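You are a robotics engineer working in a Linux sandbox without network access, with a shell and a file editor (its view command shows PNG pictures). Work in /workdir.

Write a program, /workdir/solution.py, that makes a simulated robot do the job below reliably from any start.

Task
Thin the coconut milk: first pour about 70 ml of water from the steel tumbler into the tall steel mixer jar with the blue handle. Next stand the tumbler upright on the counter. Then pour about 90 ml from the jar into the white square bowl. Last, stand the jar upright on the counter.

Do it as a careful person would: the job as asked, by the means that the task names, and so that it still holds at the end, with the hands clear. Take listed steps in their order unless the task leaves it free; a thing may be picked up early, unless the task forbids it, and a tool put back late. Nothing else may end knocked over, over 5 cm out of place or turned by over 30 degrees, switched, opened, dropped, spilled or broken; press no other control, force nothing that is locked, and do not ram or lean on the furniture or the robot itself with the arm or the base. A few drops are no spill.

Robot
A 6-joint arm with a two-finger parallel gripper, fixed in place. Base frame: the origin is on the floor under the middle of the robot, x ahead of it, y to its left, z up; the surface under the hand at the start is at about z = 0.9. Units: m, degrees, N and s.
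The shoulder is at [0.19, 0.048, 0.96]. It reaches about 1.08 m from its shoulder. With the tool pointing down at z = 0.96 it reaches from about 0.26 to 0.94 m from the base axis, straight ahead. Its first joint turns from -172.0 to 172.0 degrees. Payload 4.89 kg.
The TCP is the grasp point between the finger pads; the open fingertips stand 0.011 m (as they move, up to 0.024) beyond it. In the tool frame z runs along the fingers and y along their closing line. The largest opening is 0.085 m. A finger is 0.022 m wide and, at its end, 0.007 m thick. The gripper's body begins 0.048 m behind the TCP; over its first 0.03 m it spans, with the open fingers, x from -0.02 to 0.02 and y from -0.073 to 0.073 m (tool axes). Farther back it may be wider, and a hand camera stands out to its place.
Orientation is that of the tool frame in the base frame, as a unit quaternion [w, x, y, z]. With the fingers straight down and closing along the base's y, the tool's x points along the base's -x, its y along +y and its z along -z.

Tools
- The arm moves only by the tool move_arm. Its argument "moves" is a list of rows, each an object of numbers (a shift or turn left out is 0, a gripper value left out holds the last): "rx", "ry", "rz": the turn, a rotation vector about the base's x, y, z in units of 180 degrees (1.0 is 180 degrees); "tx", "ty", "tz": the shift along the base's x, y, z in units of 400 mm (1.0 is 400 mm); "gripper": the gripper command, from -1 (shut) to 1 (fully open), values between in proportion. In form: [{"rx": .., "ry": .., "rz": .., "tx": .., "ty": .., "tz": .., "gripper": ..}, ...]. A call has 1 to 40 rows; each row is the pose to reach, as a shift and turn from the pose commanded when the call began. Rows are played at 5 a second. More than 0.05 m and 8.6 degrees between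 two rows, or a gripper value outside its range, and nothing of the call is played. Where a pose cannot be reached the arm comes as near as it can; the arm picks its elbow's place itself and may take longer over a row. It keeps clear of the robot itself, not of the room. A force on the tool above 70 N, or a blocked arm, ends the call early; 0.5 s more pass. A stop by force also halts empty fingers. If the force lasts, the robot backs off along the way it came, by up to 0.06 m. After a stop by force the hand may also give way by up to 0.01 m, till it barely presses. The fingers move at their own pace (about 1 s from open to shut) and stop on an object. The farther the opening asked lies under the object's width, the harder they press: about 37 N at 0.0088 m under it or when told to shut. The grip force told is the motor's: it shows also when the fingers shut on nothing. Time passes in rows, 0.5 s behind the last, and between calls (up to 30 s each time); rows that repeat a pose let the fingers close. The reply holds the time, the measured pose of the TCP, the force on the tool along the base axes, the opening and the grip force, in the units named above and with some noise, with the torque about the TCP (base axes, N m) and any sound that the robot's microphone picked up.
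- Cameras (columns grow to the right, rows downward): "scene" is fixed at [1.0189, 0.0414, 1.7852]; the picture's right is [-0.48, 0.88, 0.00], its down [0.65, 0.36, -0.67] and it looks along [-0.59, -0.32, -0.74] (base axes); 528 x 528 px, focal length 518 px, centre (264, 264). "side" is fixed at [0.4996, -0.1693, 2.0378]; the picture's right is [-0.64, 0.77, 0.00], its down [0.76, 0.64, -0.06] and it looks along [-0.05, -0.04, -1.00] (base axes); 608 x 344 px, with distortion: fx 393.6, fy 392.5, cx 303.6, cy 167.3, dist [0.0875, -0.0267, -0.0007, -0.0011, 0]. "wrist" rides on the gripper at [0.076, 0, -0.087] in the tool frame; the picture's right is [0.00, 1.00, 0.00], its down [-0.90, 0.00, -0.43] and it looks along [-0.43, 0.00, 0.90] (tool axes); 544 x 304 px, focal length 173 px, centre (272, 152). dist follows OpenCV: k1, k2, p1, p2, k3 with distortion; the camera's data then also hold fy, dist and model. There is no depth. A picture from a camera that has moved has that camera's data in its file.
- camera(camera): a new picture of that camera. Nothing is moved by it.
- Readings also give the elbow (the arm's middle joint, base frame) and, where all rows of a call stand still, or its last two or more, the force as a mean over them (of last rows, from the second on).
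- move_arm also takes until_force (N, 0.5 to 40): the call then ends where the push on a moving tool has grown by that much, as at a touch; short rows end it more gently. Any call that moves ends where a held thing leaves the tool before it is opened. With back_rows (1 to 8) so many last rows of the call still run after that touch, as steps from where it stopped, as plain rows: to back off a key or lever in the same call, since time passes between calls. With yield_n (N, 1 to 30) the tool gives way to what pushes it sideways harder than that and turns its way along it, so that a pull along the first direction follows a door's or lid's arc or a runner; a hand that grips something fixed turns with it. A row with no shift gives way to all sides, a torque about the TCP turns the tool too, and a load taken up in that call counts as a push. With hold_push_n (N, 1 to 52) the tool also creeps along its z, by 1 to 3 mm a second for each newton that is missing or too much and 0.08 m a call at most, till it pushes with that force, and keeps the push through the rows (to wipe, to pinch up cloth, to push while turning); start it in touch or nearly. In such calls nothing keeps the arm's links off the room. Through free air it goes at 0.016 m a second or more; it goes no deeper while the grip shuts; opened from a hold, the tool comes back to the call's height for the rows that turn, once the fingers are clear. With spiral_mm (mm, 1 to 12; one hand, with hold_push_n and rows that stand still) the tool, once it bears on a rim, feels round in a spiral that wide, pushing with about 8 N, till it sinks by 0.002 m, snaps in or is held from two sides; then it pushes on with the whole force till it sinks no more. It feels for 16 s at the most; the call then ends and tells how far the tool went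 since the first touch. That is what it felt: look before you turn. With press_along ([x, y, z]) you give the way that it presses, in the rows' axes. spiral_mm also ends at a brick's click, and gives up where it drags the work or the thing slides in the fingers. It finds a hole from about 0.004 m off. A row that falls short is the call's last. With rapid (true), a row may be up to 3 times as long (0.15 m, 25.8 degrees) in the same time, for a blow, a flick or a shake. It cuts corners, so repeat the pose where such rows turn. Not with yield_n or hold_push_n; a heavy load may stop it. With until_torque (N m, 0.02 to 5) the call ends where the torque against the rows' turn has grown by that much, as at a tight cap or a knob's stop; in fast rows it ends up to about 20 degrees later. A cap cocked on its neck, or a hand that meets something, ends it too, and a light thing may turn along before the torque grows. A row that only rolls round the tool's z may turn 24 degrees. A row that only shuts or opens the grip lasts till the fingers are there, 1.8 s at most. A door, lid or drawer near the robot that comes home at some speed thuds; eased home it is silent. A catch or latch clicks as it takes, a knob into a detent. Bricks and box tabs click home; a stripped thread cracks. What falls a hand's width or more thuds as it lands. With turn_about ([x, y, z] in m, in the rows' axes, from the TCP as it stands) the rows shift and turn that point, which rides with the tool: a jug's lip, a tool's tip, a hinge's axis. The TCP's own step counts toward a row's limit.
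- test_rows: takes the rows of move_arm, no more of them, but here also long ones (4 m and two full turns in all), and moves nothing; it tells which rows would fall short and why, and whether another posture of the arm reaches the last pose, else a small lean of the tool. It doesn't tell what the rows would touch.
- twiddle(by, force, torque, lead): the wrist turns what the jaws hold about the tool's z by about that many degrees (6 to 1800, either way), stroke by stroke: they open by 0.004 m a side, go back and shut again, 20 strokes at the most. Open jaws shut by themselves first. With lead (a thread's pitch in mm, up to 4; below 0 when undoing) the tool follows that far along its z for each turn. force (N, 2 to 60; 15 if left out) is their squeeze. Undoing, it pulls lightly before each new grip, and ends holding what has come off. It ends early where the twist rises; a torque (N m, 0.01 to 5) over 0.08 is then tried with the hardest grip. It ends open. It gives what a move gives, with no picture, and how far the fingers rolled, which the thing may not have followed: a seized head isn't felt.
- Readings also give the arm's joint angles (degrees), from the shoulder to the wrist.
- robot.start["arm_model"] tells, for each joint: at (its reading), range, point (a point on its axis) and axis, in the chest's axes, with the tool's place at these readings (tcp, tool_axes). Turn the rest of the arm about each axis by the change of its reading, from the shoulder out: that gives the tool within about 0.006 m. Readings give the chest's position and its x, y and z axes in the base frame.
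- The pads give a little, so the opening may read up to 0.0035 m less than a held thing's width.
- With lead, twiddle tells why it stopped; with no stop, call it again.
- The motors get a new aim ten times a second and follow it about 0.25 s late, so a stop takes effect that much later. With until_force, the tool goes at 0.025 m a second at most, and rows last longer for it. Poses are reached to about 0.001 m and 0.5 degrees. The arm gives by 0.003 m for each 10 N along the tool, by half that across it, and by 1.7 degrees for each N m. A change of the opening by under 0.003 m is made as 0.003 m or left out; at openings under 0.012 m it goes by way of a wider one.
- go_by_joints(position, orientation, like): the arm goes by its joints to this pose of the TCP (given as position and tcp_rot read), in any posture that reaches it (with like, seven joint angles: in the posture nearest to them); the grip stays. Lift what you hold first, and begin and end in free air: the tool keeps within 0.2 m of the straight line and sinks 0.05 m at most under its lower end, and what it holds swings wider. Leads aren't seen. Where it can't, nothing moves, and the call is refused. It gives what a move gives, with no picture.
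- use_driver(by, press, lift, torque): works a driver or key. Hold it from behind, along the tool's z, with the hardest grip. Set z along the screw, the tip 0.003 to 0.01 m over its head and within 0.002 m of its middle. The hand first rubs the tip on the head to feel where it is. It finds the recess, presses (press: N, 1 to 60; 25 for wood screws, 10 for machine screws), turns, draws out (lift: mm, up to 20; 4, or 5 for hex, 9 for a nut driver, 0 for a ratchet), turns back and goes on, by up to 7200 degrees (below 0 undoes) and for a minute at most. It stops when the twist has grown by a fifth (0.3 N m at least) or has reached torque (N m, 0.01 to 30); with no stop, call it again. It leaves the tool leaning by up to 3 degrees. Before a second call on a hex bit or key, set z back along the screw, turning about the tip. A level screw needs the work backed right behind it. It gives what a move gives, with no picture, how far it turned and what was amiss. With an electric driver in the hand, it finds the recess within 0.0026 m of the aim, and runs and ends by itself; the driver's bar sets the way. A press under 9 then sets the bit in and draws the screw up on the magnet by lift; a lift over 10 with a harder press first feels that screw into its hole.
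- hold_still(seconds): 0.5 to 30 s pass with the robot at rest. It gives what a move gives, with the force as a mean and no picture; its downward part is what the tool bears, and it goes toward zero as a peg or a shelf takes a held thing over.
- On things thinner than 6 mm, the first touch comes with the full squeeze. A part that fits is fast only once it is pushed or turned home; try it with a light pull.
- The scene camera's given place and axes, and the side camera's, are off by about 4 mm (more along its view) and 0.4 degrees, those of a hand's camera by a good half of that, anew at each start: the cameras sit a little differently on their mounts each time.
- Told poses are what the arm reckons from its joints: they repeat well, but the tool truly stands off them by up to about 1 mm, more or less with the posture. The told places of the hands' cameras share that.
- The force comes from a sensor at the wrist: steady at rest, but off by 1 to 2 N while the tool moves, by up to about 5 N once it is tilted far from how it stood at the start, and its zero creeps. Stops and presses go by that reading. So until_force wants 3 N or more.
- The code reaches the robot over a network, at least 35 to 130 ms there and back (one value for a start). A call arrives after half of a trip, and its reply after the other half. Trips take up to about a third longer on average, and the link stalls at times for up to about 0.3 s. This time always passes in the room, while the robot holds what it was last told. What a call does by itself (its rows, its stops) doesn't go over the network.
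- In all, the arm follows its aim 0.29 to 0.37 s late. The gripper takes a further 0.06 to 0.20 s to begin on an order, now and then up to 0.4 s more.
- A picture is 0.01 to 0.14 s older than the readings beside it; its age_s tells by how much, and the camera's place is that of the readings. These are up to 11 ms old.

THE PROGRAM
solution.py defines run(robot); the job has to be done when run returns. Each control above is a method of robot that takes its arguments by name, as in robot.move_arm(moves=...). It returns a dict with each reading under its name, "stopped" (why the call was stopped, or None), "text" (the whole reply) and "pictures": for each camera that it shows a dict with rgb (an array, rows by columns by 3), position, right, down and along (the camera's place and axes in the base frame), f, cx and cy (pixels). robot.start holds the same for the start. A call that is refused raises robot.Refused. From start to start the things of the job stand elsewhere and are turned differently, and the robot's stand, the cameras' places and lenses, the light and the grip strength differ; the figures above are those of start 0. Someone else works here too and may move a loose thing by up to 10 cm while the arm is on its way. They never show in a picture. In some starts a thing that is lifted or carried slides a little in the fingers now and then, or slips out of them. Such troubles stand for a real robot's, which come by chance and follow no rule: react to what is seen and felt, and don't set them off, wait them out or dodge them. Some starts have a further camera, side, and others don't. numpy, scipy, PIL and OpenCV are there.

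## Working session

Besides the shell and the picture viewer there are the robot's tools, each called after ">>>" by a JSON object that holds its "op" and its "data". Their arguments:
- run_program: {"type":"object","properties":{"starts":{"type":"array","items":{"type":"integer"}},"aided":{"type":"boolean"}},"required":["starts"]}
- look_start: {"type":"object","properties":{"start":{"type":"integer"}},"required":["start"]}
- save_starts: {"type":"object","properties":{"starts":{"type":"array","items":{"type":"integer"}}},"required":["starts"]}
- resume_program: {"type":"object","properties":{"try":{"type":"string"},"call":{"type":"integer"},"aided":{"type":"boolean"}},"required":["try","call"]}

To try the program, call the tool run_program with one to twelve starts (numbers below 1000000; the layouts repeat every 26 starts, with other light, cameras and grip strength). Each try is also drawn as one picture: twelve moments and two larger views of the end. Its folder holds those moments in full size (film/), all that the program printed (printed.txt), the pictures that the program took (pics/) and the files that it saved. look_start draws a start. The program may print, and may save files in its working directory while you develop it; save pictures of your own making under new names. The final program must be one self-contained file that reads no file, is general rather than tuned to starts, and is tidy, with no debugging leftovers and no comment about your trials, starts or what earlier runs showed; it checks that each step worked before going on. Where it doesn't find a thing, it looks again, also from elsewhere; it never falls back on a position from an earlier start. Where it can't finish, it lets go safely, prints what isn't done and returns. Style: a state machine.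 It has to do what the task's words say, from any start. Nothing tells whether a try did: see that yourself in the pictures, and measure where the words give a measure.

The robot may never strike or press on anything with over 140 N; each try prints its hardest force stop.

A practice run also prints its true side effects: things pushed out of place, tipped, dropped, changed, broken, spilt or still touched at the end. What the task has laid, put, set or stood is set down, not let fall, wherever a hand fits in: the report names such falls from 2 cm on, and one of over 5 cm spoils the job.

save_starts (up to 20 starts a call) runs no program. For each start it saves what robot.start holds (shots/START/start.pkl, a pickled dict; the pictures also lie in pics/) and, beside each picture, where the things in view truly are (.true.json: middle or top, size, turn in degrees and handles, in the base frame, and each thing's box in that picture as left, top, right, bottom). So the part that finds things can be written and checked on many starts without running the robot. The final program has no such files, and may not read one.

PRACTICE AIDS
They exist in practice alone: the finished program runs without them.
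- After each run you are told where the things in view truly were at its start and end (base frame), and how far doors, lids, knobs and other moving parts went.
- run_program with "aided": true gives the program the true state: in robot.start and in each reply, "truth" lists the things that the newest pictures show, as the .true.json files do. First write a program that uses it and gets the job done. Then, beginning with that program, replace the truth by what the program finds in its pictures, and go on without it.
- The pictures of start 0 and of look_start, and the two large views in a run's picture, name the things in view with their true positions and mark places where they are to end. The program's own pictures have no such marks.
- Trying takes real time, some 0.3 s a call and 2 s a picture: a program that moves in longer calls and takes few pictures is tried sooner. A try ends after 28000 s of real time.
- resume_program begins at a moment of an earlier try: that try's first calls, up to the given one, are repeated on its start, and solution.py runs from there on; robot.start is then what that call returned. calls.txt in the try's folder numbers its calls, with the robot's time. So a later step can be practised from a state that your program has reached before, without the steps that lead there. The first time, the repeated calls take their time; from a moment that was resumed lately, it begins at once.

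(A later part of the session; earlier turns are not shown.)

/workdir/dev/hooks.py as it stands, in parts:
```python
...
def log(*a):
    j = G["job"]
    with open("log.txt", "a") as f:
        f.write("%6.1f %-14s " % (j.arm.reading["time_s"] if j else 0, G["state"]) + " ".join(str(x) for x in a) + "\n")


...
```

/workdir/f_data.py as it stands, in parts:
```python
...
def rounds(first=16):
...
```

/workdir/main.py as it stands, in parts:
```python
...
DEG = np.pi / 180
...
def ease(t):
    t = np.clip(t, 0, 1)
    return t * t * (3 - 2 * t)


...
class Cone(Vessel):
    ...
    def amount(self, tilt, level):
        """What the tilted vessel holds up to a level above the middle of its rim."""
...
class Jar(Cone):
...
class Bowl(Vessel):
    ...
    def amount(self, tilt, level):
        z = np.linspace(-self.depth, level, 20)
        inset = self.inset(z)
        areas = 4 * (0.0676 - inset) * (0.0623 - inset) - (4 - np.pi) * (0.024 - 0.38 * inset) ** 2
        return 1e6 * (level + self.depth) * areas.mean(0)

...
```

```bash
cd /workdir && cat > f_fit.py <<'E'
from f_data import *
from main import *
from scipy.optimize import least_squares
np.set_printoptions(precision=3,suppress=True,linewidth=200)
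R=[r for r in rounds() if r['name']=='jar']; J=Jar()
TG=np.arange(50,76,0.25); CAP={m:J.amount(TG*DEG,m-J.mouth*np.sin(TG*DEG)) for m in (0,0.001)}
def series(r,trust):
    e=np.array(r['ends']); o=np.array(r['tilts'])-e[1:3]; al=-0.6*o[1] if r['run']>'020' else 0
    e=e+np.array([0,trust*o[0],trust*o[1],trust*o[1]+al,trust*o[1]]); t=np.arange(r['t'][0]-2,r['t'][3],0.05); y=np.full(len(t),e[0])
    for k in range(4): y+=(e[k+1]-e[k])*ease((t-(r['t'][k]-1.9))/1.4)
    return y
def flow(C,y,m,k,p):
    cap=np.interp(y,TG,CAP[0]+(CAP[.001]-CAP[0])*m); left=C
    for c in cap: left-=0.05*k*(max(left-c,0)/50)**p
    return C-left
def resid(x,p,show=False):
    m,lk,trust,w=x; out=[]; last=None
    for r in R:
        if r['run']!=last:
            done=0; C=445+r['water']; last=r['run']; base=0
            if r['run']>'018': C+=w*(r['C']-C)
        done+=flow(C-done,series(r,trust),m,np.exp(lk),p)
        if 'bowl' in r:
            out.append(r['bowl']-done)
            if show: print(r['run'].ljust(12),'M %.0f got %.0f pred %.0f  err %+.0f'%(r['M'],r['bowl']-base,done-base,out[-1]),r['force'])
            done=base=r['bowl']
    return np.array(out)
if __name__=='__main__':
    print(resid([-.7,np.log(.011*2500),1,1],2).std())
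    for p in (1,1.5,2,2.5):
        s=least_squares(resid,[-1,3,.7,.5],args=(p,),loss='soft_l1',f_scale=8,diff_step=1e-3); print(p,s.x,np.exp(s.x[1]),s.fun.std(),s.cost)
        if p==2: x=s.x
    resid(x,2,True)
E
python3 f_fit.py
```

```text
13.816127863323125
1 [-0.323  3.305  0.569  1.162] 27.252802421612923 13.468728692000454 1964.5229220532726
1.5 [-0.744  3.206  0.603  1.17 ] 24.683870352291976 13.606687016315014 1991.2025065693417
2 [-1.201  2.948  0.609  1.175] 19.0642131767138 13.795736111752364 2022.5080354085896
2.5 [-1.62   2.613  0.613  1.177] 13.643667457039315 13.97380517294387 2054.689667849427
016_start10  M 90 got 103 pred 106  err -3 18.2
016_start7   M 90 got 122 pred 114  err +8 34.0
016_start8   M 12 got 148 pred 142  err +6 36.9
018_start12  M 90 got 92 pred 89  err +3 19.2
018_start13  M 90 got 90 pred 90  err +0 22.3
018_start14  M 90 got 89 pred 100  err -11 40.2
018_start15  M 90 got 94 pred 95  err -0 40.8
019_start0   M 90 got 110 pred 105  err +5 32.8
019_start1   M 90 got 95 pred 102  err -6 25.9
019_start2   M 90 got 106 pred 94  err +12 28.0
019_start9   M 28 got 123 pred 114  err +9 16.8
020_start1   M 90 got 108 pred 100  err +8 25.8
020_start1   M 81 got 106 pred 73  err +34 23.7
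020_start12  M 90 got 111 pred 100  err +10 20.2
020_start12  M 76 got 100 pred 64  err +36 18.1
020_start15  M 90 got 103 pred 98  err +5 41.2
020_start15  M 84 got 105 pred 75  err +30 38.5
021_start9   M 90 got 91 pred 90  err +1 17.2
022_start5   M 90 got 89 pred 93  err -4 26.2
022_start6   M 90 got 83 pred 96  err -13 34.3
022_start8   M 90 got 93 pred 96  err -3 34.8
029_start27  M 90 got 90 pred 97  err -7 21.0
029_start29  M 42 got 86 pred 124  err -38 17.9
029_start30  M 90 got 93 pred 95  err -2 22.1
029_start31  M 90 got 94 pred 92  err +2 35.3
029_start33  M 90 got 79 pred 94  err -15 35.0
029_start38  M 90 got 86 pred 93  err -7 32.4
029_start40  M 90 got 92 pred 93  err -1 24.9
029_start41  M 90 got 108 pred 93  err +15 19.3
030_start52  M 90 got 88 pred 95  err -7 31.2
030_start54  M 90 got 102 pred 96  err +7 40.7
030_start55  M 90 got 73 pred 94  err -21 29.5
030_start55  M 18 got 48 pred 39  err +8 28.8
030_start57  M 90 got 101 pred 95  err +6 43.3
030_start58  M 90 got 90 pred 91  err -1 28.7
030_start60  M 90 got 94 pred 94  err +1 38.4
030_start61  M 90 got 76 pred 95  err -19 28.8
030_start61  M 15 got 33 pred 34  err -1 29.2
030_start62  M 90 got 64 pred 91  err -28 34.0
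030_start62  M 26 got 52 pred 54  err -3 33.9
030_start63  M 90 got 98 pred 91  err +7 34.4
030_start64  M 90 got 84 pred 95  err -11 38.5
030_start65  M 90 got 100 pred 94  err +6 27.4
030_start66  M 90 got 85 pred 96  err -11 27.7
```

```bash
cd /workdir && wc -l main.py && sed -n 1,420p main.py
```

```text
1177 main.py
"""Thins the coconut milk: water from the tumbler into the jar, then from the jar into the bowl.

The vessels are found, and followed in the fingers, by matching their outlines to the edges in
the pictures. What a vessel holds is read from the shoreline of its liquid, and a model of the
flow over the lip gives the tilt that lets out the wanted amount. Poses are 4 x 4 matrices. A
vessel's frame has its origin in the middle of the rim, z up its axis and x toward the lip.
"""
import itertools

import cv2
import numpy as np
from scipy.spatial.transform import Rotation

DEG = np.pi / 180
X, Y, Z = np.eye(3)
COUNTER = 0.9
COUNTER_AREA = ((0.25, -1.0), (1.05, 0.45))
ROW_SECONDS = 0.2
ROWS_PER_CALL = 40


class Trouble(Exception):
    """A step did not work as it should."""


# ---------------------------------------------------------------- geometry

def unit(vectors):
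    return vectors / np.linalg.norm(vectors, axis=-1, keepdims=True)


def dot(a, b):
    return (a * b).sum(-1)


def heading(angle):
    return np.stack([np.cos(angle), np.sin(angle), np.zeros_like(angle, float)], -1)


def bearing(vector):
    return np.arctan2(vector[..., 1], vector[..., 0])


def spread_out(vector):
    """The horizontal length of a vector."""
    return np.hypot(vector[..., 0], vector[..., 1])


def ease(t):
    t = np.clip(t, 0, 1)
    return t * t * (3 - 2 * t)


def frame(shift=(0, 0, 0), turn=(0, 0, 0)):
    """Poses from shifts and rotation vectors."""
    shift, turn = np.broadcast_arrays(np.array(shift, float), np.array(turn, float))
    poses = np.zeros(shift.shape[:-1] + (4, 4))
    turns = Rotation.from_rotvec(turn.reshape(-1, 3).copy()).as_matrix()
    poses[..., :3, :3] = turns.reshape(shift.shape + (3,))
    poses[..., :3, 3] = shift
    poses[..., 3, 3] = 1
    return poses


def place_of(pose):
    return pose[..., :3, 3]


def turn_of(pose):
    return Rotation.from_matrix(pose[..., :3, :3]).as_rotvec()


def between(a, b):
    """Pose b in the frame of pose a."""
    return np.linalg.inv(a) @ b


def apart(a, b):
    """The distance and the angle between poses."""
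    step = between(a, b)
    return np.linalg.norm(place_of(step), axis=-1), np.linalg.norm(turn_of(step), axis=-1)


def shares_of(step, shares):
    """Parts of a step from one pose to another."""
    return frame(shares[:, None] * place_of(step), shares[:, None] * turn_of(step))


def transform(poses, points):
    """All of the points under each of the poses."""
    moved = points.reshape(-1, 3) @ poses[..., :3, :3].swapaxes(-1, -2) + poses[..., None, :3, 3]
    return moved.reshape(poses.shape[:-2] + points.shape)


def pointing(azimuth, pitch):
    """The tool pitched down toward an azimuth, with its camera on the upper side."""
    return frame(turn=azimuth * Z) @ frame(turn=(np.pi / 2 + pitch) * Y) @ frame(turn=np.pi * Z)


def dashes(points, directions):
    """Short line segments through the points."""
    return np.stack([points - 2e-4 * directions, points + 2e-4 * directions], -2)


def links(points):
    """The line segments of a closed curve."""
    return np.stack([points, np.roll(points, 1, -2)], -2)


def compass(count):
    return heading((np.arange(count) + 0.5) * 2 * np.pi / count)


# ---------------------------------------------------------------- the vessels

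class Vessel:
    """Lengths are in m and amounts in ml."""
    pose = None
    inspected = False
    yaws = (0.0,)
    yaw_spread = 0.0

    def standing(self, xy, yaw=0.0):
        places = np.concatenate([xy, np.full(np.shape(xy)[:-1] + (1,), self.top)], -1)
        return frame(places, yaw * Z)

    def could_be_at(self, view, poses):
        return np.ones(len(poses), bool)

    def level(self, tilt, amounts):
        levels = np.linspace(-self.depth - 0.01, 0, 300)
        return np.interp(amounts, self.amount(tilt, levels), levels)

    def surroundings(self):
        """The area within which someone may have moved it."""
        return place_of(self.pose)[:2] + np.array([[-0.13], [0.13]])

    def obstacles(self):
        """Upright cylinders round the vessel, as x, y, top and radius."""
        return [(*place_of(self.pose), self.radius)]


class Cone(Vessel):
    """A round vessel. From the rim down, its outer radius (wall) narrows by slope and its inner
    radius (bore) by taper. Hoops are circles that show on the outside, as radius and depth."""

    def rim(self, count=32):
        return links(self.radius * compass(count))

    def outline(self, eye):
        """The edges that show from a point in the vessel's frame."""
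        out = compass(96)
        along = np.cross(Z, out)
        bead = (self.radius - self.bead) * out - 0.7 * self.bead * Z
        parts = [dashes(bead + self.bead * unit(np.cross(along, eye - bead)), along),
                 dashes(self.mouth * out, along)]
        wall_at_eye = self.wall + self.slope * eye[2]
        for radius, depth in self.hoops:
            parts.append(dashes(radius * out - depth * Z, along)[out @ eye > wall_at_eye])
        if wall_at_eye < spread_out(eye):
            z = -self.depth * np.linspace(0.3, 0.97, 16)[:, None]
            for side in (-1, 1):
                flank = heading(bearing(eye) + side * np.arccos(wall_at_eye / spread_out(eye)))
                parts.append(dashes((self.wall + self.slope * z) * flank + z * Z,
                                    self.slope * flank + Z))
        return np.concatenate(parts)

    def amount(self, tilt, level):
        """What the tilted vessel holds up to a level above the middle of its rim."""
        tilt, level = np.maximum(tilt, 0.01)[..., None], np.asarray(level)[..., None]
        z = -self.depth * (np.arange(200) + 0.5) / 200
        r = self.bore + self.taper * z
        cut = np.clip((level - z * np.cos(tilt)) / (r * np.sin(tilt)), -1, 1)
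        areas = r * r * (np.arccos(-cut) + cut * np.sqrt(1 - cut * cut))
        return 1e6 * self.depth * areas.mean(-1)

    def capacity(self, tilt):
        return self.amount(tilt, self.meniscus - self.mouth * np.sin(tilt))

    def brimming_tilt(self, amount):
        tilts = np.arange(88, 0, -0.5) * DEG
        return np.interp(amount, self.capacity(tilts), tilts)

    def outflow(self, amount, tilts):
        """What runs over the lip, as over a weir, while the vessel goes through rows of tilts."""
        left = amount
        for room in self.capacity(tilts):
            excess = max(left - room, 0)
            left -= excess - excess / (1 + self.weir * ROW_SECONDS * excess)
        return amount - left

    def shore(self, up, levels, eye):
        """The liquid's edge for each level, and which parts of it show through the mouth."""
        out = compass(240)
        z = (levels[:, None] - self.bore * out @ up) / (self.taper * out @ up + up[2])
        points = (self.bore + self.taper * z)[..., None] * out + z[..., None] * Z
        crossing = eye + (points - eye) * (eye[2] / (eye[2] - np.minimum(z, 0)))[..., None]
        shows = (z < -0.001) & (z > -self.depth) & (spread_out(crossing) < self.mouth - 0.0015)
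        return links(points), shows

    def hides(self, eye, points):
        """Which points lie behind the vessel, all in its frame."""
        way = eye + np.linspace(0, 1, 60)[:, None, None] * (points - eye)
        within = (way[..., 2] < 0.003) & (way[..., 2] > -self.height)
        return (within & (spread_out(way) < self.radius + 0.002)).any(0)

    def pouring(self, target, azimuth, tilts):
        """Poses that keep the lip over the target and the body just clear of what is below."""
        tilts = np.asarray(tilts, float)[..., None]
        ahead, height = self.lip_course(tilts, target.top)
        lip = place_of(target.pose) * (1, 1, 0) + ahead * heading(azimuth) + height * Z
        return frame(lip, azimuth * Z) @ frame(turn=tilts * Y) @ frame(-self.radius * X)

    def foot_below_lip(self, tilts):
        return self.height * np.cos(tilts) - (self.radius - self.hoops[-1][0]) * np.sin(tilts)


class Tumbler(Cone):
    name = "tumbler"
    height, radius, bead, mouth = 0.105, 0.0377, 0.0, 0.0357
    wall, slope = 0.037, 0.06
    bore, taper, depth = 0.0328, 0.02, 0.102
    hoops = ((0.031, 0.1),)
    top = COUNTER + height
    fills = (75, 280)
    weir, meniscus, film, gauge_error = 0.02, 0.0005, 3, 0
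    opening, gaps = 1.0, (0.06, 0.078)
    standoffs = ((0.10, 0.08), (0.075, 0.0))
    landing_force = 4
    gauge_tilt, cutoff, steepest = 22 * DEG, 12 * DEG, 80 * DEG
    asides = np.arange(-60, 121, 10) * DEG

    def grips(self, outward):
        """Ways to take it, as the tool in its frame, its yaw and a cost: round the middle."""
        grip = frame(-0.05 * Z) @ pointing(0, 28 * DEG) @ frame(-0.006 * Z)
        return [(grip, outward + aside * DEG, abs(aside) / 500 + 5 * (abs(aside) > 70))
                for aside in range(-110, 111, 10)]

    def lip_course(self, tilts, rim):
        clearance = np.interp(tilts, (35 * DEG, 55 * DEG), (0.045, 0.012))
        ahead = np.interp(tilts, (30 * DEG, 50 * DEG), (-0.025, 0.012))
        return ahead, rim + np.maximum(clearance + self.foot_below_lip(tilts), 0.035)


class Jar(Cone):
    name = "jar"
    height, radius, bead, mouth = 0.215, 0.072, 0.0019, 0.0691
    wall, slope = 0.0713, 0.09
    bore, taper, depth = 0.0695, 0.076, 0.157
    hoops = ((0.061, 0.164), (0.052, 0.215))
    top = COUNTER + height
    fills = (150, 1200)
    weir, meniscus, film, gauge_error = 0.011, -0.0007, 0, 16
    opening, gaps = 0.0, (0.0012, 0.011)
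    standoffs = ((0.08, 0.0),)
    landing_force = 10
    gauge_tilt, cutoff, steepest = 0.0, 7 * DEG, 70 * DEG
    asides = np.arange(-20, 81, 10) * DEG

    def grips(self, outward):
        """Ways to take it: by the rim, opposite the lip and next to the handle, which is
        best out of the camera's view."""
        handle, ways = bearing(self.pose[:3, 0]), []
        on_wall = frame((-0.066, 0, -0.024)) @ pointing(0, 85.5 * DEG)
        for side, lean, beside in itertools.product((-90, 90), (-8, 0), (-70, -45, 45, 70)):
            grip = on_wall @ frame(turn=side * DEG * Z) @ frame(turn=lean * DEG * Y)
            in_view = grip[1, 0] * beside > 0
            cost = abs(lean) / 4 + abs(beside) / 50 + 0.5 * in_view
            ways.append((grip, handle + (180 + beside) * DEG, cost))
        return ways

    def lip_course(self, tilts, rim):
        clearance = np.interp(tilts, (0, 50 * DEG), (0.06, 0.025))
        over_counter = COUNTER + clearance + self.foot_below_lip(tilts)
        over_rim = rim + 0.012 + 0.085 / np.tan(np.maximum(tilts, 45 * DEG) + self.slope)
        return np.interp(tilts, (0, 50 * DEG), (-0.11, -0.008)), np.maximum(over_counter, over_rim)

    def obstacles(self):
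        return super().obstacles() + [(*transform(self.pose, np.array([0.105, 0, -0.01])), 0.025)]

    def find_handle(self, view):
        """Turns the jar's frame toward its blue handle, given a view from above."""
        angles = np.arange(0, 360, 3) * DEG
        patch = np.array(list(itertools.product((0.088, 0.1, 0.112), (-0.012, 0, 0.012), [-0.02])))
        poses = frame(place_of(self.pose), angles[:, None] * Z)
        red, green, blue = view.colours(transform(poses, patch)).T
        share = (blue > 1.25 * red + 12).mean(0)
        if share.max() < 0.5:
            return False
        near = np.cos(angles - angles[share.argmax()]) > 0.85
        self.pose = frame(place_of(self.pose), bearing((share * near) @ heading(angles)) * Z)
        return True


class Bowl(Vessel):
    name = "bowl"
    radius, depth = 0.082, 0.0557
    top = COUNTER + 0.058
    content = 0.0
    yaws = np.arange(0, 180, 12) * DEG
    yaw_spread = 4 * DEG

    @staticmethod
    def ring(inset, z, count=96):
        """A rounded rectangle that lies so far inside the rim's outer edge."""
        out = compass(count)
        a, b, r = 0.0676 - inset, 0.0623 - inset, 0.024 - 0.38 * inset
        c, s = np.abs(out[:, 0]), np.abs(out[:, 1])
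        to_hub, past_hub = (a - r) * c + (b - r) * s, (a - r) * s - (b - r) * c
        corner = to_hub + np.sqrt(np.maximum(r * r - past_hub ** 2, 0))
        reach = np.where(a * s < (b - r) * c, a / c, np.where(b * c < (a - r) * s, b / s, corner))
        return reach[..., None] * out + np.asarray(z)[..., None] * Z

    @staticmethod
    def inset(z):
        return 0.0075 - 0.357 * z

    def rim(self, count=32):
        return links(self.ring(0, -0.001, count))

    def outline(self, eye):
        floor, shows = self.shore(Z, self.level(0, [max(self.content, 27)]), eye)
        return np.concatenate([links(self.ring(0, -0.001)), links(self.ring(0.0075, -0.001, 48)),
                               floor[shows][::2]])

    def could_be_at(self, view, poses):
        colours = view.colours(transform(poses, 0.048 * compass(8)))
        white = (colours.min(-1) > 70) & (colours.min(-1) > 0.7 * colours.max(-1))
        return white.mean(-1) > 0.7

    def amount(self, tilt, level):
        z = np.linspace(-self.depth, level, 20)
        inset = self.inset(z)
        areas = 4 * (0.0676 - inset) * (0.0623 - inset) - (4 - np.pi) * (0.024 - 0.38 * inset) ** 2
        return 1e6 * (level + self.depth) * areas.mean(0)

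    def shore(self, up, levels, eye):
        z = levels[:, None]
        points = self.ring(self.inset(z), z)
        crossing = eye + (points - eye) * (eye[2] / (eye[2] - z))[..., None]
        return links(points), (np.abs(crossing[..., :2]) < (0.058, 0.053)).all(-1)


# ---------------------------------------------------------------- seeing

class View:
    """One picture with its camera. A support is a measure, up to about 1, of how well
    the picture's edges bear out some lines."""

    def __init__(self, picture, mount=np.eye(4)):
        self.rgb = np.asarray(picture["rgb"], np.float32)
        axes = np.column_stack([picture["right"], picture["down"], picture["along"]])
        self.told = frame(picture["position"], Rotation.from_matrix(axes).as_rotvec())
        self.pose = self.told @ mount
        self.focal = np.float32([picture["f"], picture.get("fy") or picture["f"]])
        self.centre = np.float32([picture["cx"], picture["cy"]]) - 0.5
        self.distortion = picture.get("dist")
        self.edge_maps = {0: self.thin_edges()}

    def thin_edges(self):
        """Edges at double size, as their strength times cosine and sine of twice their angle."""
        image = cv2.resize(np.sqrt(self.rgb + 8), None, fx=2, fy=2, interpolation=cv2.INTER_CUBIC)
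        image = cv2.GaussianBlur(4 * image, (0, 0), 1.3)
        planes = np.dstack([image.mean(2), 0.35 * (image[..., 0] - image[..., 2])])
        doubled = ((cv2.Sobel(planes, -1, 1, 0) + 1j * cv2.Sobel(planes, -1, 0, 1)) ** 2).sum(2)
        slope = np.sqrt(doubled)
        size = np.abs(slope)
        crest = cv2.Canny(np.int16(200 * slope.real), np.int16(200 * slope.imag), 1, 1,
                          L2gradient=True) > 0
        doubled *= crest / ((size + 3) * (np.maximum(abs(slope.real), abs(slope.imag)) + 1e-6))
        return np.dstack([doubled.real, doubled.imag]).astype(np.float32)

    def pixels(self, points):
        camera = np.float32(self.pose)
        rays = (np.float32(points) - place_of(camera)) @ camera[:3, :3]
        flat = rays[..., :2] / np.maximum(rays[..., 2:], 1e-3)
        if self.distortion is not None:
            k1, k2, _, _, k3 = np.float32(self.distortion)
            r2 = np.minimum(dot(flat, flat), 1.5)[..., None]
            flat = flat * (1 + r2 * (k1 + r2 * (k2 + r2 * k3)))
        return flat * self.focal + self.centre

    def shows(self, points):
        pixels = self.pixels(points)
        return ((pixels > 0) & (pixels < self.rgb.shape[1::-1])).all(-1)

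    @staticmethod
    def sample(image, pixels):
        rows = pixels.reshape(-1, pixels.shape[-2], 2)
        parts = [cv2.remap(image, rows[i:i + 30000], None, cv2.INTER_LINEAR)
                 for i in range(0, len(rows), 30000)]
        return np.concatenate(parts).reshape(pixels.shape[:-1] + (-1,))

    def colours(self, points):
        return self.sample(self.rgb, self.pixels(points))

    def support(self, lines, blur):
        if blur not in self.edge_maps:
            self.edge_maps[blur] = 5 * blur * cv2.GaussianBlur(self.edge_maps[0], (0, 0), 2 * blur)
        start, end = self.pixels(lines[..., 0, :]), self.pixels(lines[..., 1, :])
        edges = self.sample(self.edge_maps[blur], start + end + 0.5)
        u, v = np.moveaxis(end - start, -1, 0)
        return (edges[..., 0] * (v * v - u * u) - edges[..., 1] * 2 * u * v) / (u * u + v * v + 1e-9)

    def match(self, poses, lines, blur):
        return self.support(transform(np.float32(poses), np.float32(lines)), blur).mean(-1)

    def trace(self, lines, blur, shows=True):
        """The support summed along a curve in the picture, and the curve's length there."""
        lengths = shows * np.linalg.norm(np.diff(self.pixels(lines), axis=-2)[..., 0, :], axis=-1)
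        return dot(self.support(lines, blur), lengths), lengths.sum(-1)

    def eye_in(self, pose):
        return place_of(between(pose, self.pose))

    def refine(self, vessel, pose, spread, blurs, seed=0):
        """The best supported pose near a guess, by an ever narrower random search."""
        lines = vessel.outline(self.eye_in(pose))
        random = np.random.default_rng(seed)
        mean, scatter = np.zeros(6), np.diag(spread)
```

```bash
cd /workdir && sed -n 420,800p main.py
```

```text
        mean, scatter = np.zeros(6), np.diag(spread)
        for blur in blurs:
            steps = mean + random.standard_normal((160, 6)) @ scatter
            supports = self.match(pose @ frame(steps[:, :3], steps[:, 3:]), lines, blur)
            best = steps[np.argsort(-supports)[:16]]
            offsets = best - (mean + best.mean(0)) / 2
            scatter = np.linalg.qr(np.vstack([0.23 * offsets, 0.39 * scatter]), mode="r")
            mean = best.mean(0)
        pose = pose @ frame(mean[:3], mean[3:])
        return float(self.match(pose, lines, blurs[-1])), pose

    def guesses(self, vessel, area, count):
        """The likeliest poses of a standing vessel within an area, by its rim alone."""
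        (x0, y0), (x1, y1) = area
        grid = np.mgrid[x0:x1:0.005, y0:y1:0.005].reshape(2, -1).T
        grid = grid[self.shows(place_of(vessel.standing(grid)))]
        if len(grid):
            grid = grid[vessel.could_be_at(self, vessel.standing(grid))]
        if not len(grid):
            return []
        poses = np.concatenate([vessel.standing(grid, yaw) for yaw in vessel.yaws])
        supports = self.match(poses, vessel.rim(), 3 if self.pose[2, 3] < vessel.top + 0.3 else 1.5)
        found = []
        while len(found) < count and supports.max() > 0:
            found.append(poses[supports.argmax()])
            supports[spread_out(place_of(poses) - place_of(found[-1])) < 0.02] = 0
        return found

    def settle(self, vessel, pose):
        """Refines a standing pose in a distant view."""
        spread = (0.004, 0.004, 0, 0, 0, vessel.yaw_spread)
        return self.refine(vessel, pose, spread, (1.5, 1.5, 0.8, 0.8))

    def pinpoint(self, vessel, pose):
        """Refines a standing pose in a close view, where the size tells the distance."""
        spread = (0.003, 0.003, 0.003, 0, 0, vessel.yaw_spread)
        blurs = (3, 3, 1.5, 1.5, 1.5, 0.8, 0.8, 0.8, 0.5, 0.5, 0.5)
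        return best_of(self.refine(vessel, pose, spread, blurs[2 * k:], k) for k in range(2))

    def follow(self, vessel, tool, grip):
        """Merit and pose of a held vessel, which may have slid or swung between the pads."""
        pose = tool @ np.linalg.inv(grip)

        def doubt(poses):
            distance, angle = apart(pose, poses)
            return 2.5 * distance + 0.2 * angle

        def fit(guess, share, first, seed=0):
            spread = share * np.array([0.002, 0.002, 0.002, 0.025, 0.025, 0])
            blurs = (3, 3, 1.5, 1.5, 1.5, 0.8, 0.8, 0.8, 0.8, 0.5, 0.5, 0.5)[first:]
            _, found = self.refine(vessel, guess, spread, blurs, seed)
            support, length = self.trace(transform(found, vessel.outline(self.eye_in(found))), 0.5)
            return support / length - doubt(found), found

        fits = [fit(pose, 1, 0), fit(pose, 0.5, 3)]
        slips = np.mgrid[-40:41:4, 0:1, -16:51:4, -6:7:6, -36:37:4, 0:1].reshape(6, -1).T
        poses = tool @ frame(slips[:, :3] / 1000, slips[:, 3:] * DEG) @ np.linalg.inv(grip)
        in_fingers = between(poses, tool)[:, 2, 3] < 0.027
        merits = in_fingers * self.match(poses, vessel.rim(), 3) - doubt(poses)
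        for seed in range(8):
            best = merits.argmax()
            merits[np.abs(slips - slips[best]).max(1) <= 6] = -np.inf
            fits.append(fit(poses[best], 1, 2, seed))
        for share in (1, 0.5):
            fits.append(fit(best_of(fits)[1], share, 2, 1))
        return best_of(fits)

    def misses(self, vessel, held, held_pose):
        """Tells whether a vessel's rim is absent where it should show beside a held one."""
        rim = transform(vessel.pose, vessel.rim(96))
        behind = held.hides(self.eye_in(held_pose), transform(np.linalg.inv(held_pose), rim[:, 0]))
        free = self.shows(rim[:, 0]) & ~behind
        shifts = frame(np.mgrid[-8:9, -8:9, 0:1].reshape(3, -1).T / 1000)
        return free.sum() > 2 and self.match(shifts, rim[free], 0.8).max() < 0.35

    def shore_support(self, vessel, pose, amounts):
        """The support for each of some amounts of liquid in a vessel."""
        up = pose[2, :3]
        levels = vessel.level(np.arccos(min(up[2], 1)), amounts)
        lines, shows = vessel.shore(up, levels, self.eye_in(pose))
        support, length = self.trace(transform(pose, lines), 0.8, shows)
        return support / (length + 20)


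def best_of(fits):
    return max(fits, key=lambda fit: fit[0], default=(0.0, None))


class Eyes:
    """The cameras. Close looks also tell how the wrist camera truly sits on its mount."""
    CAMERA = np.array([0.076, 0, -0.087])
    SURE, SURE_IN_HAND = 0.3, 0.15

    def __init__(self, robot):
        self.robot = robot
        self.first = {name: View(picture) for name, picture in robot.start["pictures"].items()}
        self.fixed = [name for name in self.first if name != "wrist"]
        self.mount = np.eye(4)
        self.equations = [(0.25 * axis, 0.0) for axis in (X, Y, Z)]
        self.sightings = {}

    def view(self, camera="wrist"):
        picture = self.robot.camera(camera=camera)["pictures"][camera]
        return View(picture, self.mount) if camera == "wrist" else View(picture)

    def fixed_views(self):
        return [self.view(camera) for camera in self.fixed]

    @staticmethod
    def appraise(vessel, views, guess):
        """How well distant views agree on a standing vessel near a guess, and its pose there."""
        fits = [view.settle(vessel, guess) for view in views if view.shows(place_of(guess))]
        return sum(max(support - 0.2, -0.05) for support, _ in fits), best_of(fits)[1]

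    def search(self, vessel, views, area):
        """Merit and pose for the places in an area where a vessel may stand, the best first."""
        places = [self.appraise(vessel, views, guess)
                  for view in views for guess in view.guesses(vessel, area, 3)]
        return sorted((place for place in places if place[0] > 0.05), key=lambda place: -place[0])

    def shows_elsewhere(self, vessel):
        """Tells whether the fixed cameras see a vessel best in a place where it newly appears."""
        for merit, pose in self.search(vessel, self.fixed_views(), vessel.surroundings())[:1]:
            if spread_out(place_of(pose) - place_of(vessel.pose)) > 0.025:
                before, _ = self.appraise(vessel, [self.first[name] for name in self.fixed], pose)
                return merit > max(before, 0.1) + 0.1
        return False

    def sight(self, vessel, view, in_hand=False):
        """Updates a standing vessel's pose from a close view. Gives how far that moved it,
        or None where it is not to be seen."""
        was = place_of(vessel.pose)
        guesses = [vessel.pose] + view.guesses(vessel, vessel.surroundings(), 2)
        fits = [view.pinpoint(vessel, guess) for guess in guesses]
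        support, pose = best_of(fit for fit in fits if abs(fit[1][2, 3] - vessel.top) < 0.016)
        if support < (self.SURE_IN_HAND if in_hand else self.SURE):
            return None
        seen = between(view.pose, pose)
        self.calibrate(vessel, view.told[:3, :3], place_of(view.told @ seen))
        view.pose = view.told @ self.mount
        yaw = bearing((pose if vessel.yaw_spread else vessel.pose)[:3, 0])
        vessel.pose = vessel.standing(place_of(view.pose @ seen)[:2], yaw)
        return spread_out(place_of(vessel.pose) - was)

    def calibrate(self, vessel, axes, place):
        """Shifts the mount so that rims lie at their height, and in one place from all sides."""
        self.equations.append((axes[2], vessel.top - place[2]))
        if vessel in self.sightings:
            earlier_axes, earlier_place = self.sightings[vessel]
            turned, moved = axes - earlier_axes, earlier_place - place
            if spread_out(moved - turned @ place_of(self.mount)) < 0.008 * np.linalg.norm(turned):
                self.equations += zip(turned[:2], moved[:2])
        self.sightings[vessel] = axes, place
        rows, values = map(np.array, zip(*self.equations))
        self.mount = frame(np.linalg.lstsq(rows, values, rcond=None)[0])


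# ---------------------------------------------------------------- the arm

class Arm:
    """Moves the tool along planned paths, and keeps track of the pose last commanded."""
    SHOULDER = np.array([0.06, 0, 0.96])
    UPPER, FORE, OFFSET, WRIST, HAND = 0.425, 0.392, 0.134, 0.1, 0.242
    MAST = (-0.09, -0.17, 2.0, 0.05)
    LOWEST = np.array([-170, -95, 2, -66, 12, -175]) * DEG
    HIGHEST = np.array([170, 112, 164, 273, 168, 175]) * DEG
    HAND_BALLS = np.array(
        [(0, 0, -z, 0.044) for z in (0.085, 0.12, 0.16, 0.2, 0.24, 0.27)]
        + [(0.076, y, -0.1, 0.027) for y in (-0.025, 0, 0.025)]
        + [(0, side * y, z, radius) for side in (-1, 1) for y, z, radius in
           ((0.055, -0.055, 0.025), (0.052, -0.025, 0.018), (0.047, 0, 0.014))])

    def __init__(self, robot):
        self.robot = robot
        self.reading = robot.start
        self.pose = self.measured()

    def measured(self):
        turn = Rotation.from_quat(np.roll(self.reading["tcp_rot"], -1))
        return frame(self.reading["position"], turn.as_rotvec())

    def joints(self, poses):
        """The joint angles for tool poses, elbow up. Out of reach the elbow is straight."""
        x, z = poses[..., :3, 0], poses[..., :3, 2]
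        wrist = place_of(poses) - self.HAND * z - self.SHOULDER
        q1 = bearing(wrist) - np.arcsin(self.OFFSET / np.maximum(spread_out(wrist), self.OFFSET))
        ahead, left = heading(q1), heading(q1 + np.pi / 2)
        dip = np.arctan2(-dot(z, ahead), -z[..., 2])
        link = np.cos(dip)[..., None] * ahead - np.sin(dip)[..., None] * Z
        end = wrist - self.WRIST * link
        bend = (dot(end, ahead) ** 2 + end[..., 2] ** 2 - self.UPPER ** 2 - self.FORE ** 2)
        q3 = np.arccos(np.clip(bend / (2 * self.UPPER * self.FORE), -1, 1))
        q2 = (np.arctan2(dot(end, ahead), end[..., 2])
              - np.arctan2(self.FORE * np.sin(q3), self.UPPER + self.FORE * np.cos(q3)))
        q4 = (q2 + q3 - dip + 76 * DEG) % (2 * np.pi) - 76 * DEG
        q5 = np.arccos(np.clip(dot(z, left), -1, 1))
        q6 = np.arctan2(dot(x, np.cross(link, z)), -dot(x, link))
        return np.stack([q1, q2, q3, q4, q5, q6], -1)

    def skeleton(self, joints):
        """The tool's poses for rows of joint angles, and the limbs as ends and radius."""
        q1, q2, q3, q4, q5, q6 = joints.T[..., None]
        ahead, left = heading(q1[:, 0]), heading(q1[:, 0] + np.pi / 2)
        dip = q2 + q3 - q4
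        link = np.cos(dip) * ahead - np.sin(dip) * Z
        elbow = self.SHOULDER + self.UPPER * (np.sin(q2) * ahead + np.cos(q2) * Z)
        end = elbow + self.FORE * (np.sin(q2 + q3) * ahead + np.cos(q2 + q3) * Z)
        wrist = end + self.OFFSET * left
        poses = (frame(wrist + self.WRIST * link, q1 * Z) @ frame(turn=dip * Y)
                 @ frame(turn=(np.pi / 2 - q5) * X) @ frame(turn=np.pi * Y)
                 @ frame(self.HAND * Z, q6 * Z))
        return poses, ((self.SHOULDER + 0.138 * left, elbow + 0.138 * left, 0.06),
                       (elbow - 0.02 * left, elbow + 0.18 * left, 0.075),
                       (elbow, end, 0.05), (end, wrist, 0.048),
                       (wrist - 0.02 * link, wrist + 0.06 * link, 0.045))

    def clearance(self, joints, obstacles):
        """For each row of joint angles, the arm's distance from counter, mast and obstacles."""
        poses, limbs = self.skeleton(joints)
        centres = np.concatenate([transform(poses, self.HAND_BALLS[:, :3])]
                                 + [np.linspace(a, b, 8, axis=1) for a, b, _ in limbs], 1)
        radii = np.concatenate([self.HAND_BALLS[:, 3]] + [[radius] * 8 for _, _, radius in limbs])
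        distance = np.where(centres[..., 0] > COUNTER_AREA[0][0], centres[..., 2] - COUNTER, 1)
        for *top, radius in [self.MAST] + obstacles:
            beside, above = spread_out(centres - top) - radius, centres[..., 2] - top[2]
            distance = np.minimum(distance, np.hypot(np.maximum(beside, 0), np.maximum(above, 0)))
        return (distance - radii).min(1)

    def strain(self, poses, obstacles, opening=1.0):
        """A cost for coming near joint limits and obstacles; infinite for an impossible path.
        Wide open fingers meet the forearm before the wrist is at its limit."""
        joints = self.joints(poses)
        highest = self.HIGHEST - opening * np.array([0, 0, 0, 0, 22, 0]) * DEG
        room = np.minimum(joints - self.LOWEST, highest - joints).min(0) / (30 * DEG)
        if room.min() < 0.1 or np.any(np.abs(np.diff(joints, axis=0)) > 100 * DEG):
            return np.inf
        room = np.append(room, self.clearance(joints, obstacles).min() / 0.04)
        return np.inf if room.min() < 0.1 else float((1 / np.minimum(room, 1) - 1).sum())

    def rows(self, poses, **grip):
        """Poses as the robot's rows, with turns that run on smoothly beyond half a turn."""
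        turns = turn_of(poses @ np.linalg.inv(self.pose)) / np.pi
        for last, turn in zip(turns, turns[1:]):
            if np.linalg.norm(turn - last) > 1:
                turn -= 2 * unit(turn)
        steps = np.hstack([(place_of(poses) - place_of(self.pose)) / 0.4, turns])
        return [dict(zip(("tx", "ty", "tz", "rx", "ry", "rz"), step), **grip)
                for step in steps.tolist()]

    def can_follow(self, poses):
        """Asks the robot whether it would reach all of the poses, one after the other."""
        try:
            return "would fall short" not in self.robot.test_rows(moves=self.rows(poses))
        except self.robot.Refused:
            return False

    def play(self, poses, gripper=None, **options):
        """One call with a row for each pose. Tells whether it ended at a touch."""
        moves = self.rows(poses) if gripper is None else self.rows(poses, gripper=gripper)
        try:
            self.reading = self.robot.move_arm(moves=moves, **options)
        except self.robot.Refused as refusal:
            self.wait(0.5)
            self.pose = self.measured()
            raise Trouble(f"a move was refused ({refusal})") from refusal
        stopped = self.reading["stopped"]
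        distance, angle = apart(self.measured(), poses[-1])
        short = distance > 0.015 or angle > 5 * DEG
        self.pose = self.measured() if stopped or short else poses[-1]
        if stopped and "until_force" in options:
            return True
        if stopped or short:
            raise Trouble(stopped or "the arm fell short of its goal")
        return False

    def sweep(self, path, stride=0.045, twist=8 * DEG, rows_per_call=ROWS_PER_CALL):
        """Merges into path(t) and follows it from 0 to 1, starting and stopping gently."""
        gap = between(path(np.zeros(1)), self.pose)

        def joined(t):
            return path(t) @ shares_of(gap, 1 - t)

        t = np.linspace(0, 1, 81)
        poses = joined(t)
        distance, angle = apart(poses[:-1], poses[1:])
        rows = np.append(0, np.cumsum(1.5 * np.maximum(distance / stride, angle / twist) + 1e-6))
        calls = int(np.ceil(max(rows[-1] / rows_per_call, angle.sum() / (170 * DEG))))
        count = max(int(np.ceil(rows[-1] / calls)), 2)
        for call in range(calls):
            done = (call + ease(np.arange(1, count + 1) / count)) / calls
            self.play(joined(np.interp(done * rows[-1], rows, t)))

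    def glide(self, goal, stride=0.025, twist=4 * DEG):
        self.sweep(lambda t: goal, stride, twist)

    def travel(self, goal, obstacles):
        """Takes the empty hand to a pose by way of the joints, bulging up and out as far as
        the obstacles demand. Tells whether there was such a way."""
        start, end = self.joints(self.pose), self.joints(goal)

        def course(t, up, out):
            t = t[:, None]
            joints = start + ease(1.4 * t - 0.2) * (end - start)
            bulge = ease(3 * np.minimum(t, 1 - t)) * (up * Z + out * heading(joints[:, 0]))
            return frame(bulge) @ self.skeleton(joints)[0]

        bulges = itertools.product((0, 0.06, 0.12, 0.2, 0.3), (0, 0.08, 0.16, -0.08))
        for margin, bulge in itertools.product((0.04, 0.02), sorted(bulges, key=np.linalg.norm)):
            poses = course(np.linspace(0, 1, ROWS_PER_CALL), *bulge)
            joints = self.joints(poses)
            room = self.clearance(joints, obstacles)
            clear = room.min() > min(margin, room[0] - 0.002, room[-1] - 0.002)
            free = np.all((self.LOWEST < joints) & (joints < self.HIGHEST))
            if clear and free and self.can_follow(poses):
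                self.sweep(lambda t: course(t, *bulge))
                return True
        return False

    def set_fingers(self, opening):
        self.play(np.array([self.pose] * 2), opening)

    def wait(self, seconds):
        self.reading = self.robot.hold_still(seconds=seconds)

    def feel_down(self, depth, force):
        """Lowers the tool till it bears on something. Tells whether it did."""
        drops = np.linspace(0, -depth, min(int(depth / 0.003), ROWS_PER_CALL) + 1)[1:, None]
        return self.play(frame(drops * Z) @ self.pose, until_force=force)


# ---------------------------------------------------------------- the job

class Pour:
    """One of the job's pours: what is asked, how the source is handled, and what is done."""
    RAMP = ease(np.arange(1, 8) / 7)

    def __init__(self, source, target, wanted):
        self.source, self.target, self.wanted = source, target, wanted
        self.planned_grip = self.grip = self.yaw = self.azimuth = None
        self.tilt = 0.0
        self.carried = False
        self.doubted_place = np.zeros(3)
        self.full = self.content = None
        self.poured = 0.0
        self.rounds = 0

    def missing(self):
        return self.wanted - self.poured

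    def enough(self, doubt=0):
        return self.missing() < 0.12 * self.wanted + doubt

    def home(self):
        return frame(place_of(self.source.pose), self.yaw * Z)

    def standoffs(self):
        """The tool's stations on its way to the grip."""
        return [frame(up * Z) @ self.home() @ self.grip @ frame(-back * Z)
                for back, up in self.source.standoffs]

    def tilted(self, tilts):
        """The tool's poses with the source tilted over the target."""
        return self.source.pouring(self.target, self.azimuth, tilts) @ self.grip

    def tilt_at(self, tool):
        axis = (tool @ np.linalg.inv(self.grip))[:3, 2]
        return np.arctan2(dot(axis, heading(self.azimuth)), axis[2])

    def carrying(self, t):
        """The tool's poses from above the source's place (0) to the target (1)."""
        t = np.asarray(t, float)[..., None]
        end = place_of(self.source.pouring(self.target, self.azimuth, 0))
        start = np.append(place_of(self.source.pose)[:2], end[2])
        yaw = self.yaw + t * (self.azimuth - self.yaw)
        return frame(start + t * (end - start), yaw * Z) @ self.grip

    def course(self):
        return np.concatenate([self.standoffs(), [self.home() @ self.grip],
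                               self.carrying(np.linspace(0, 1, 10)),
                               self.tilted(np.linspace(0, self.source.steepest, 8))])
```

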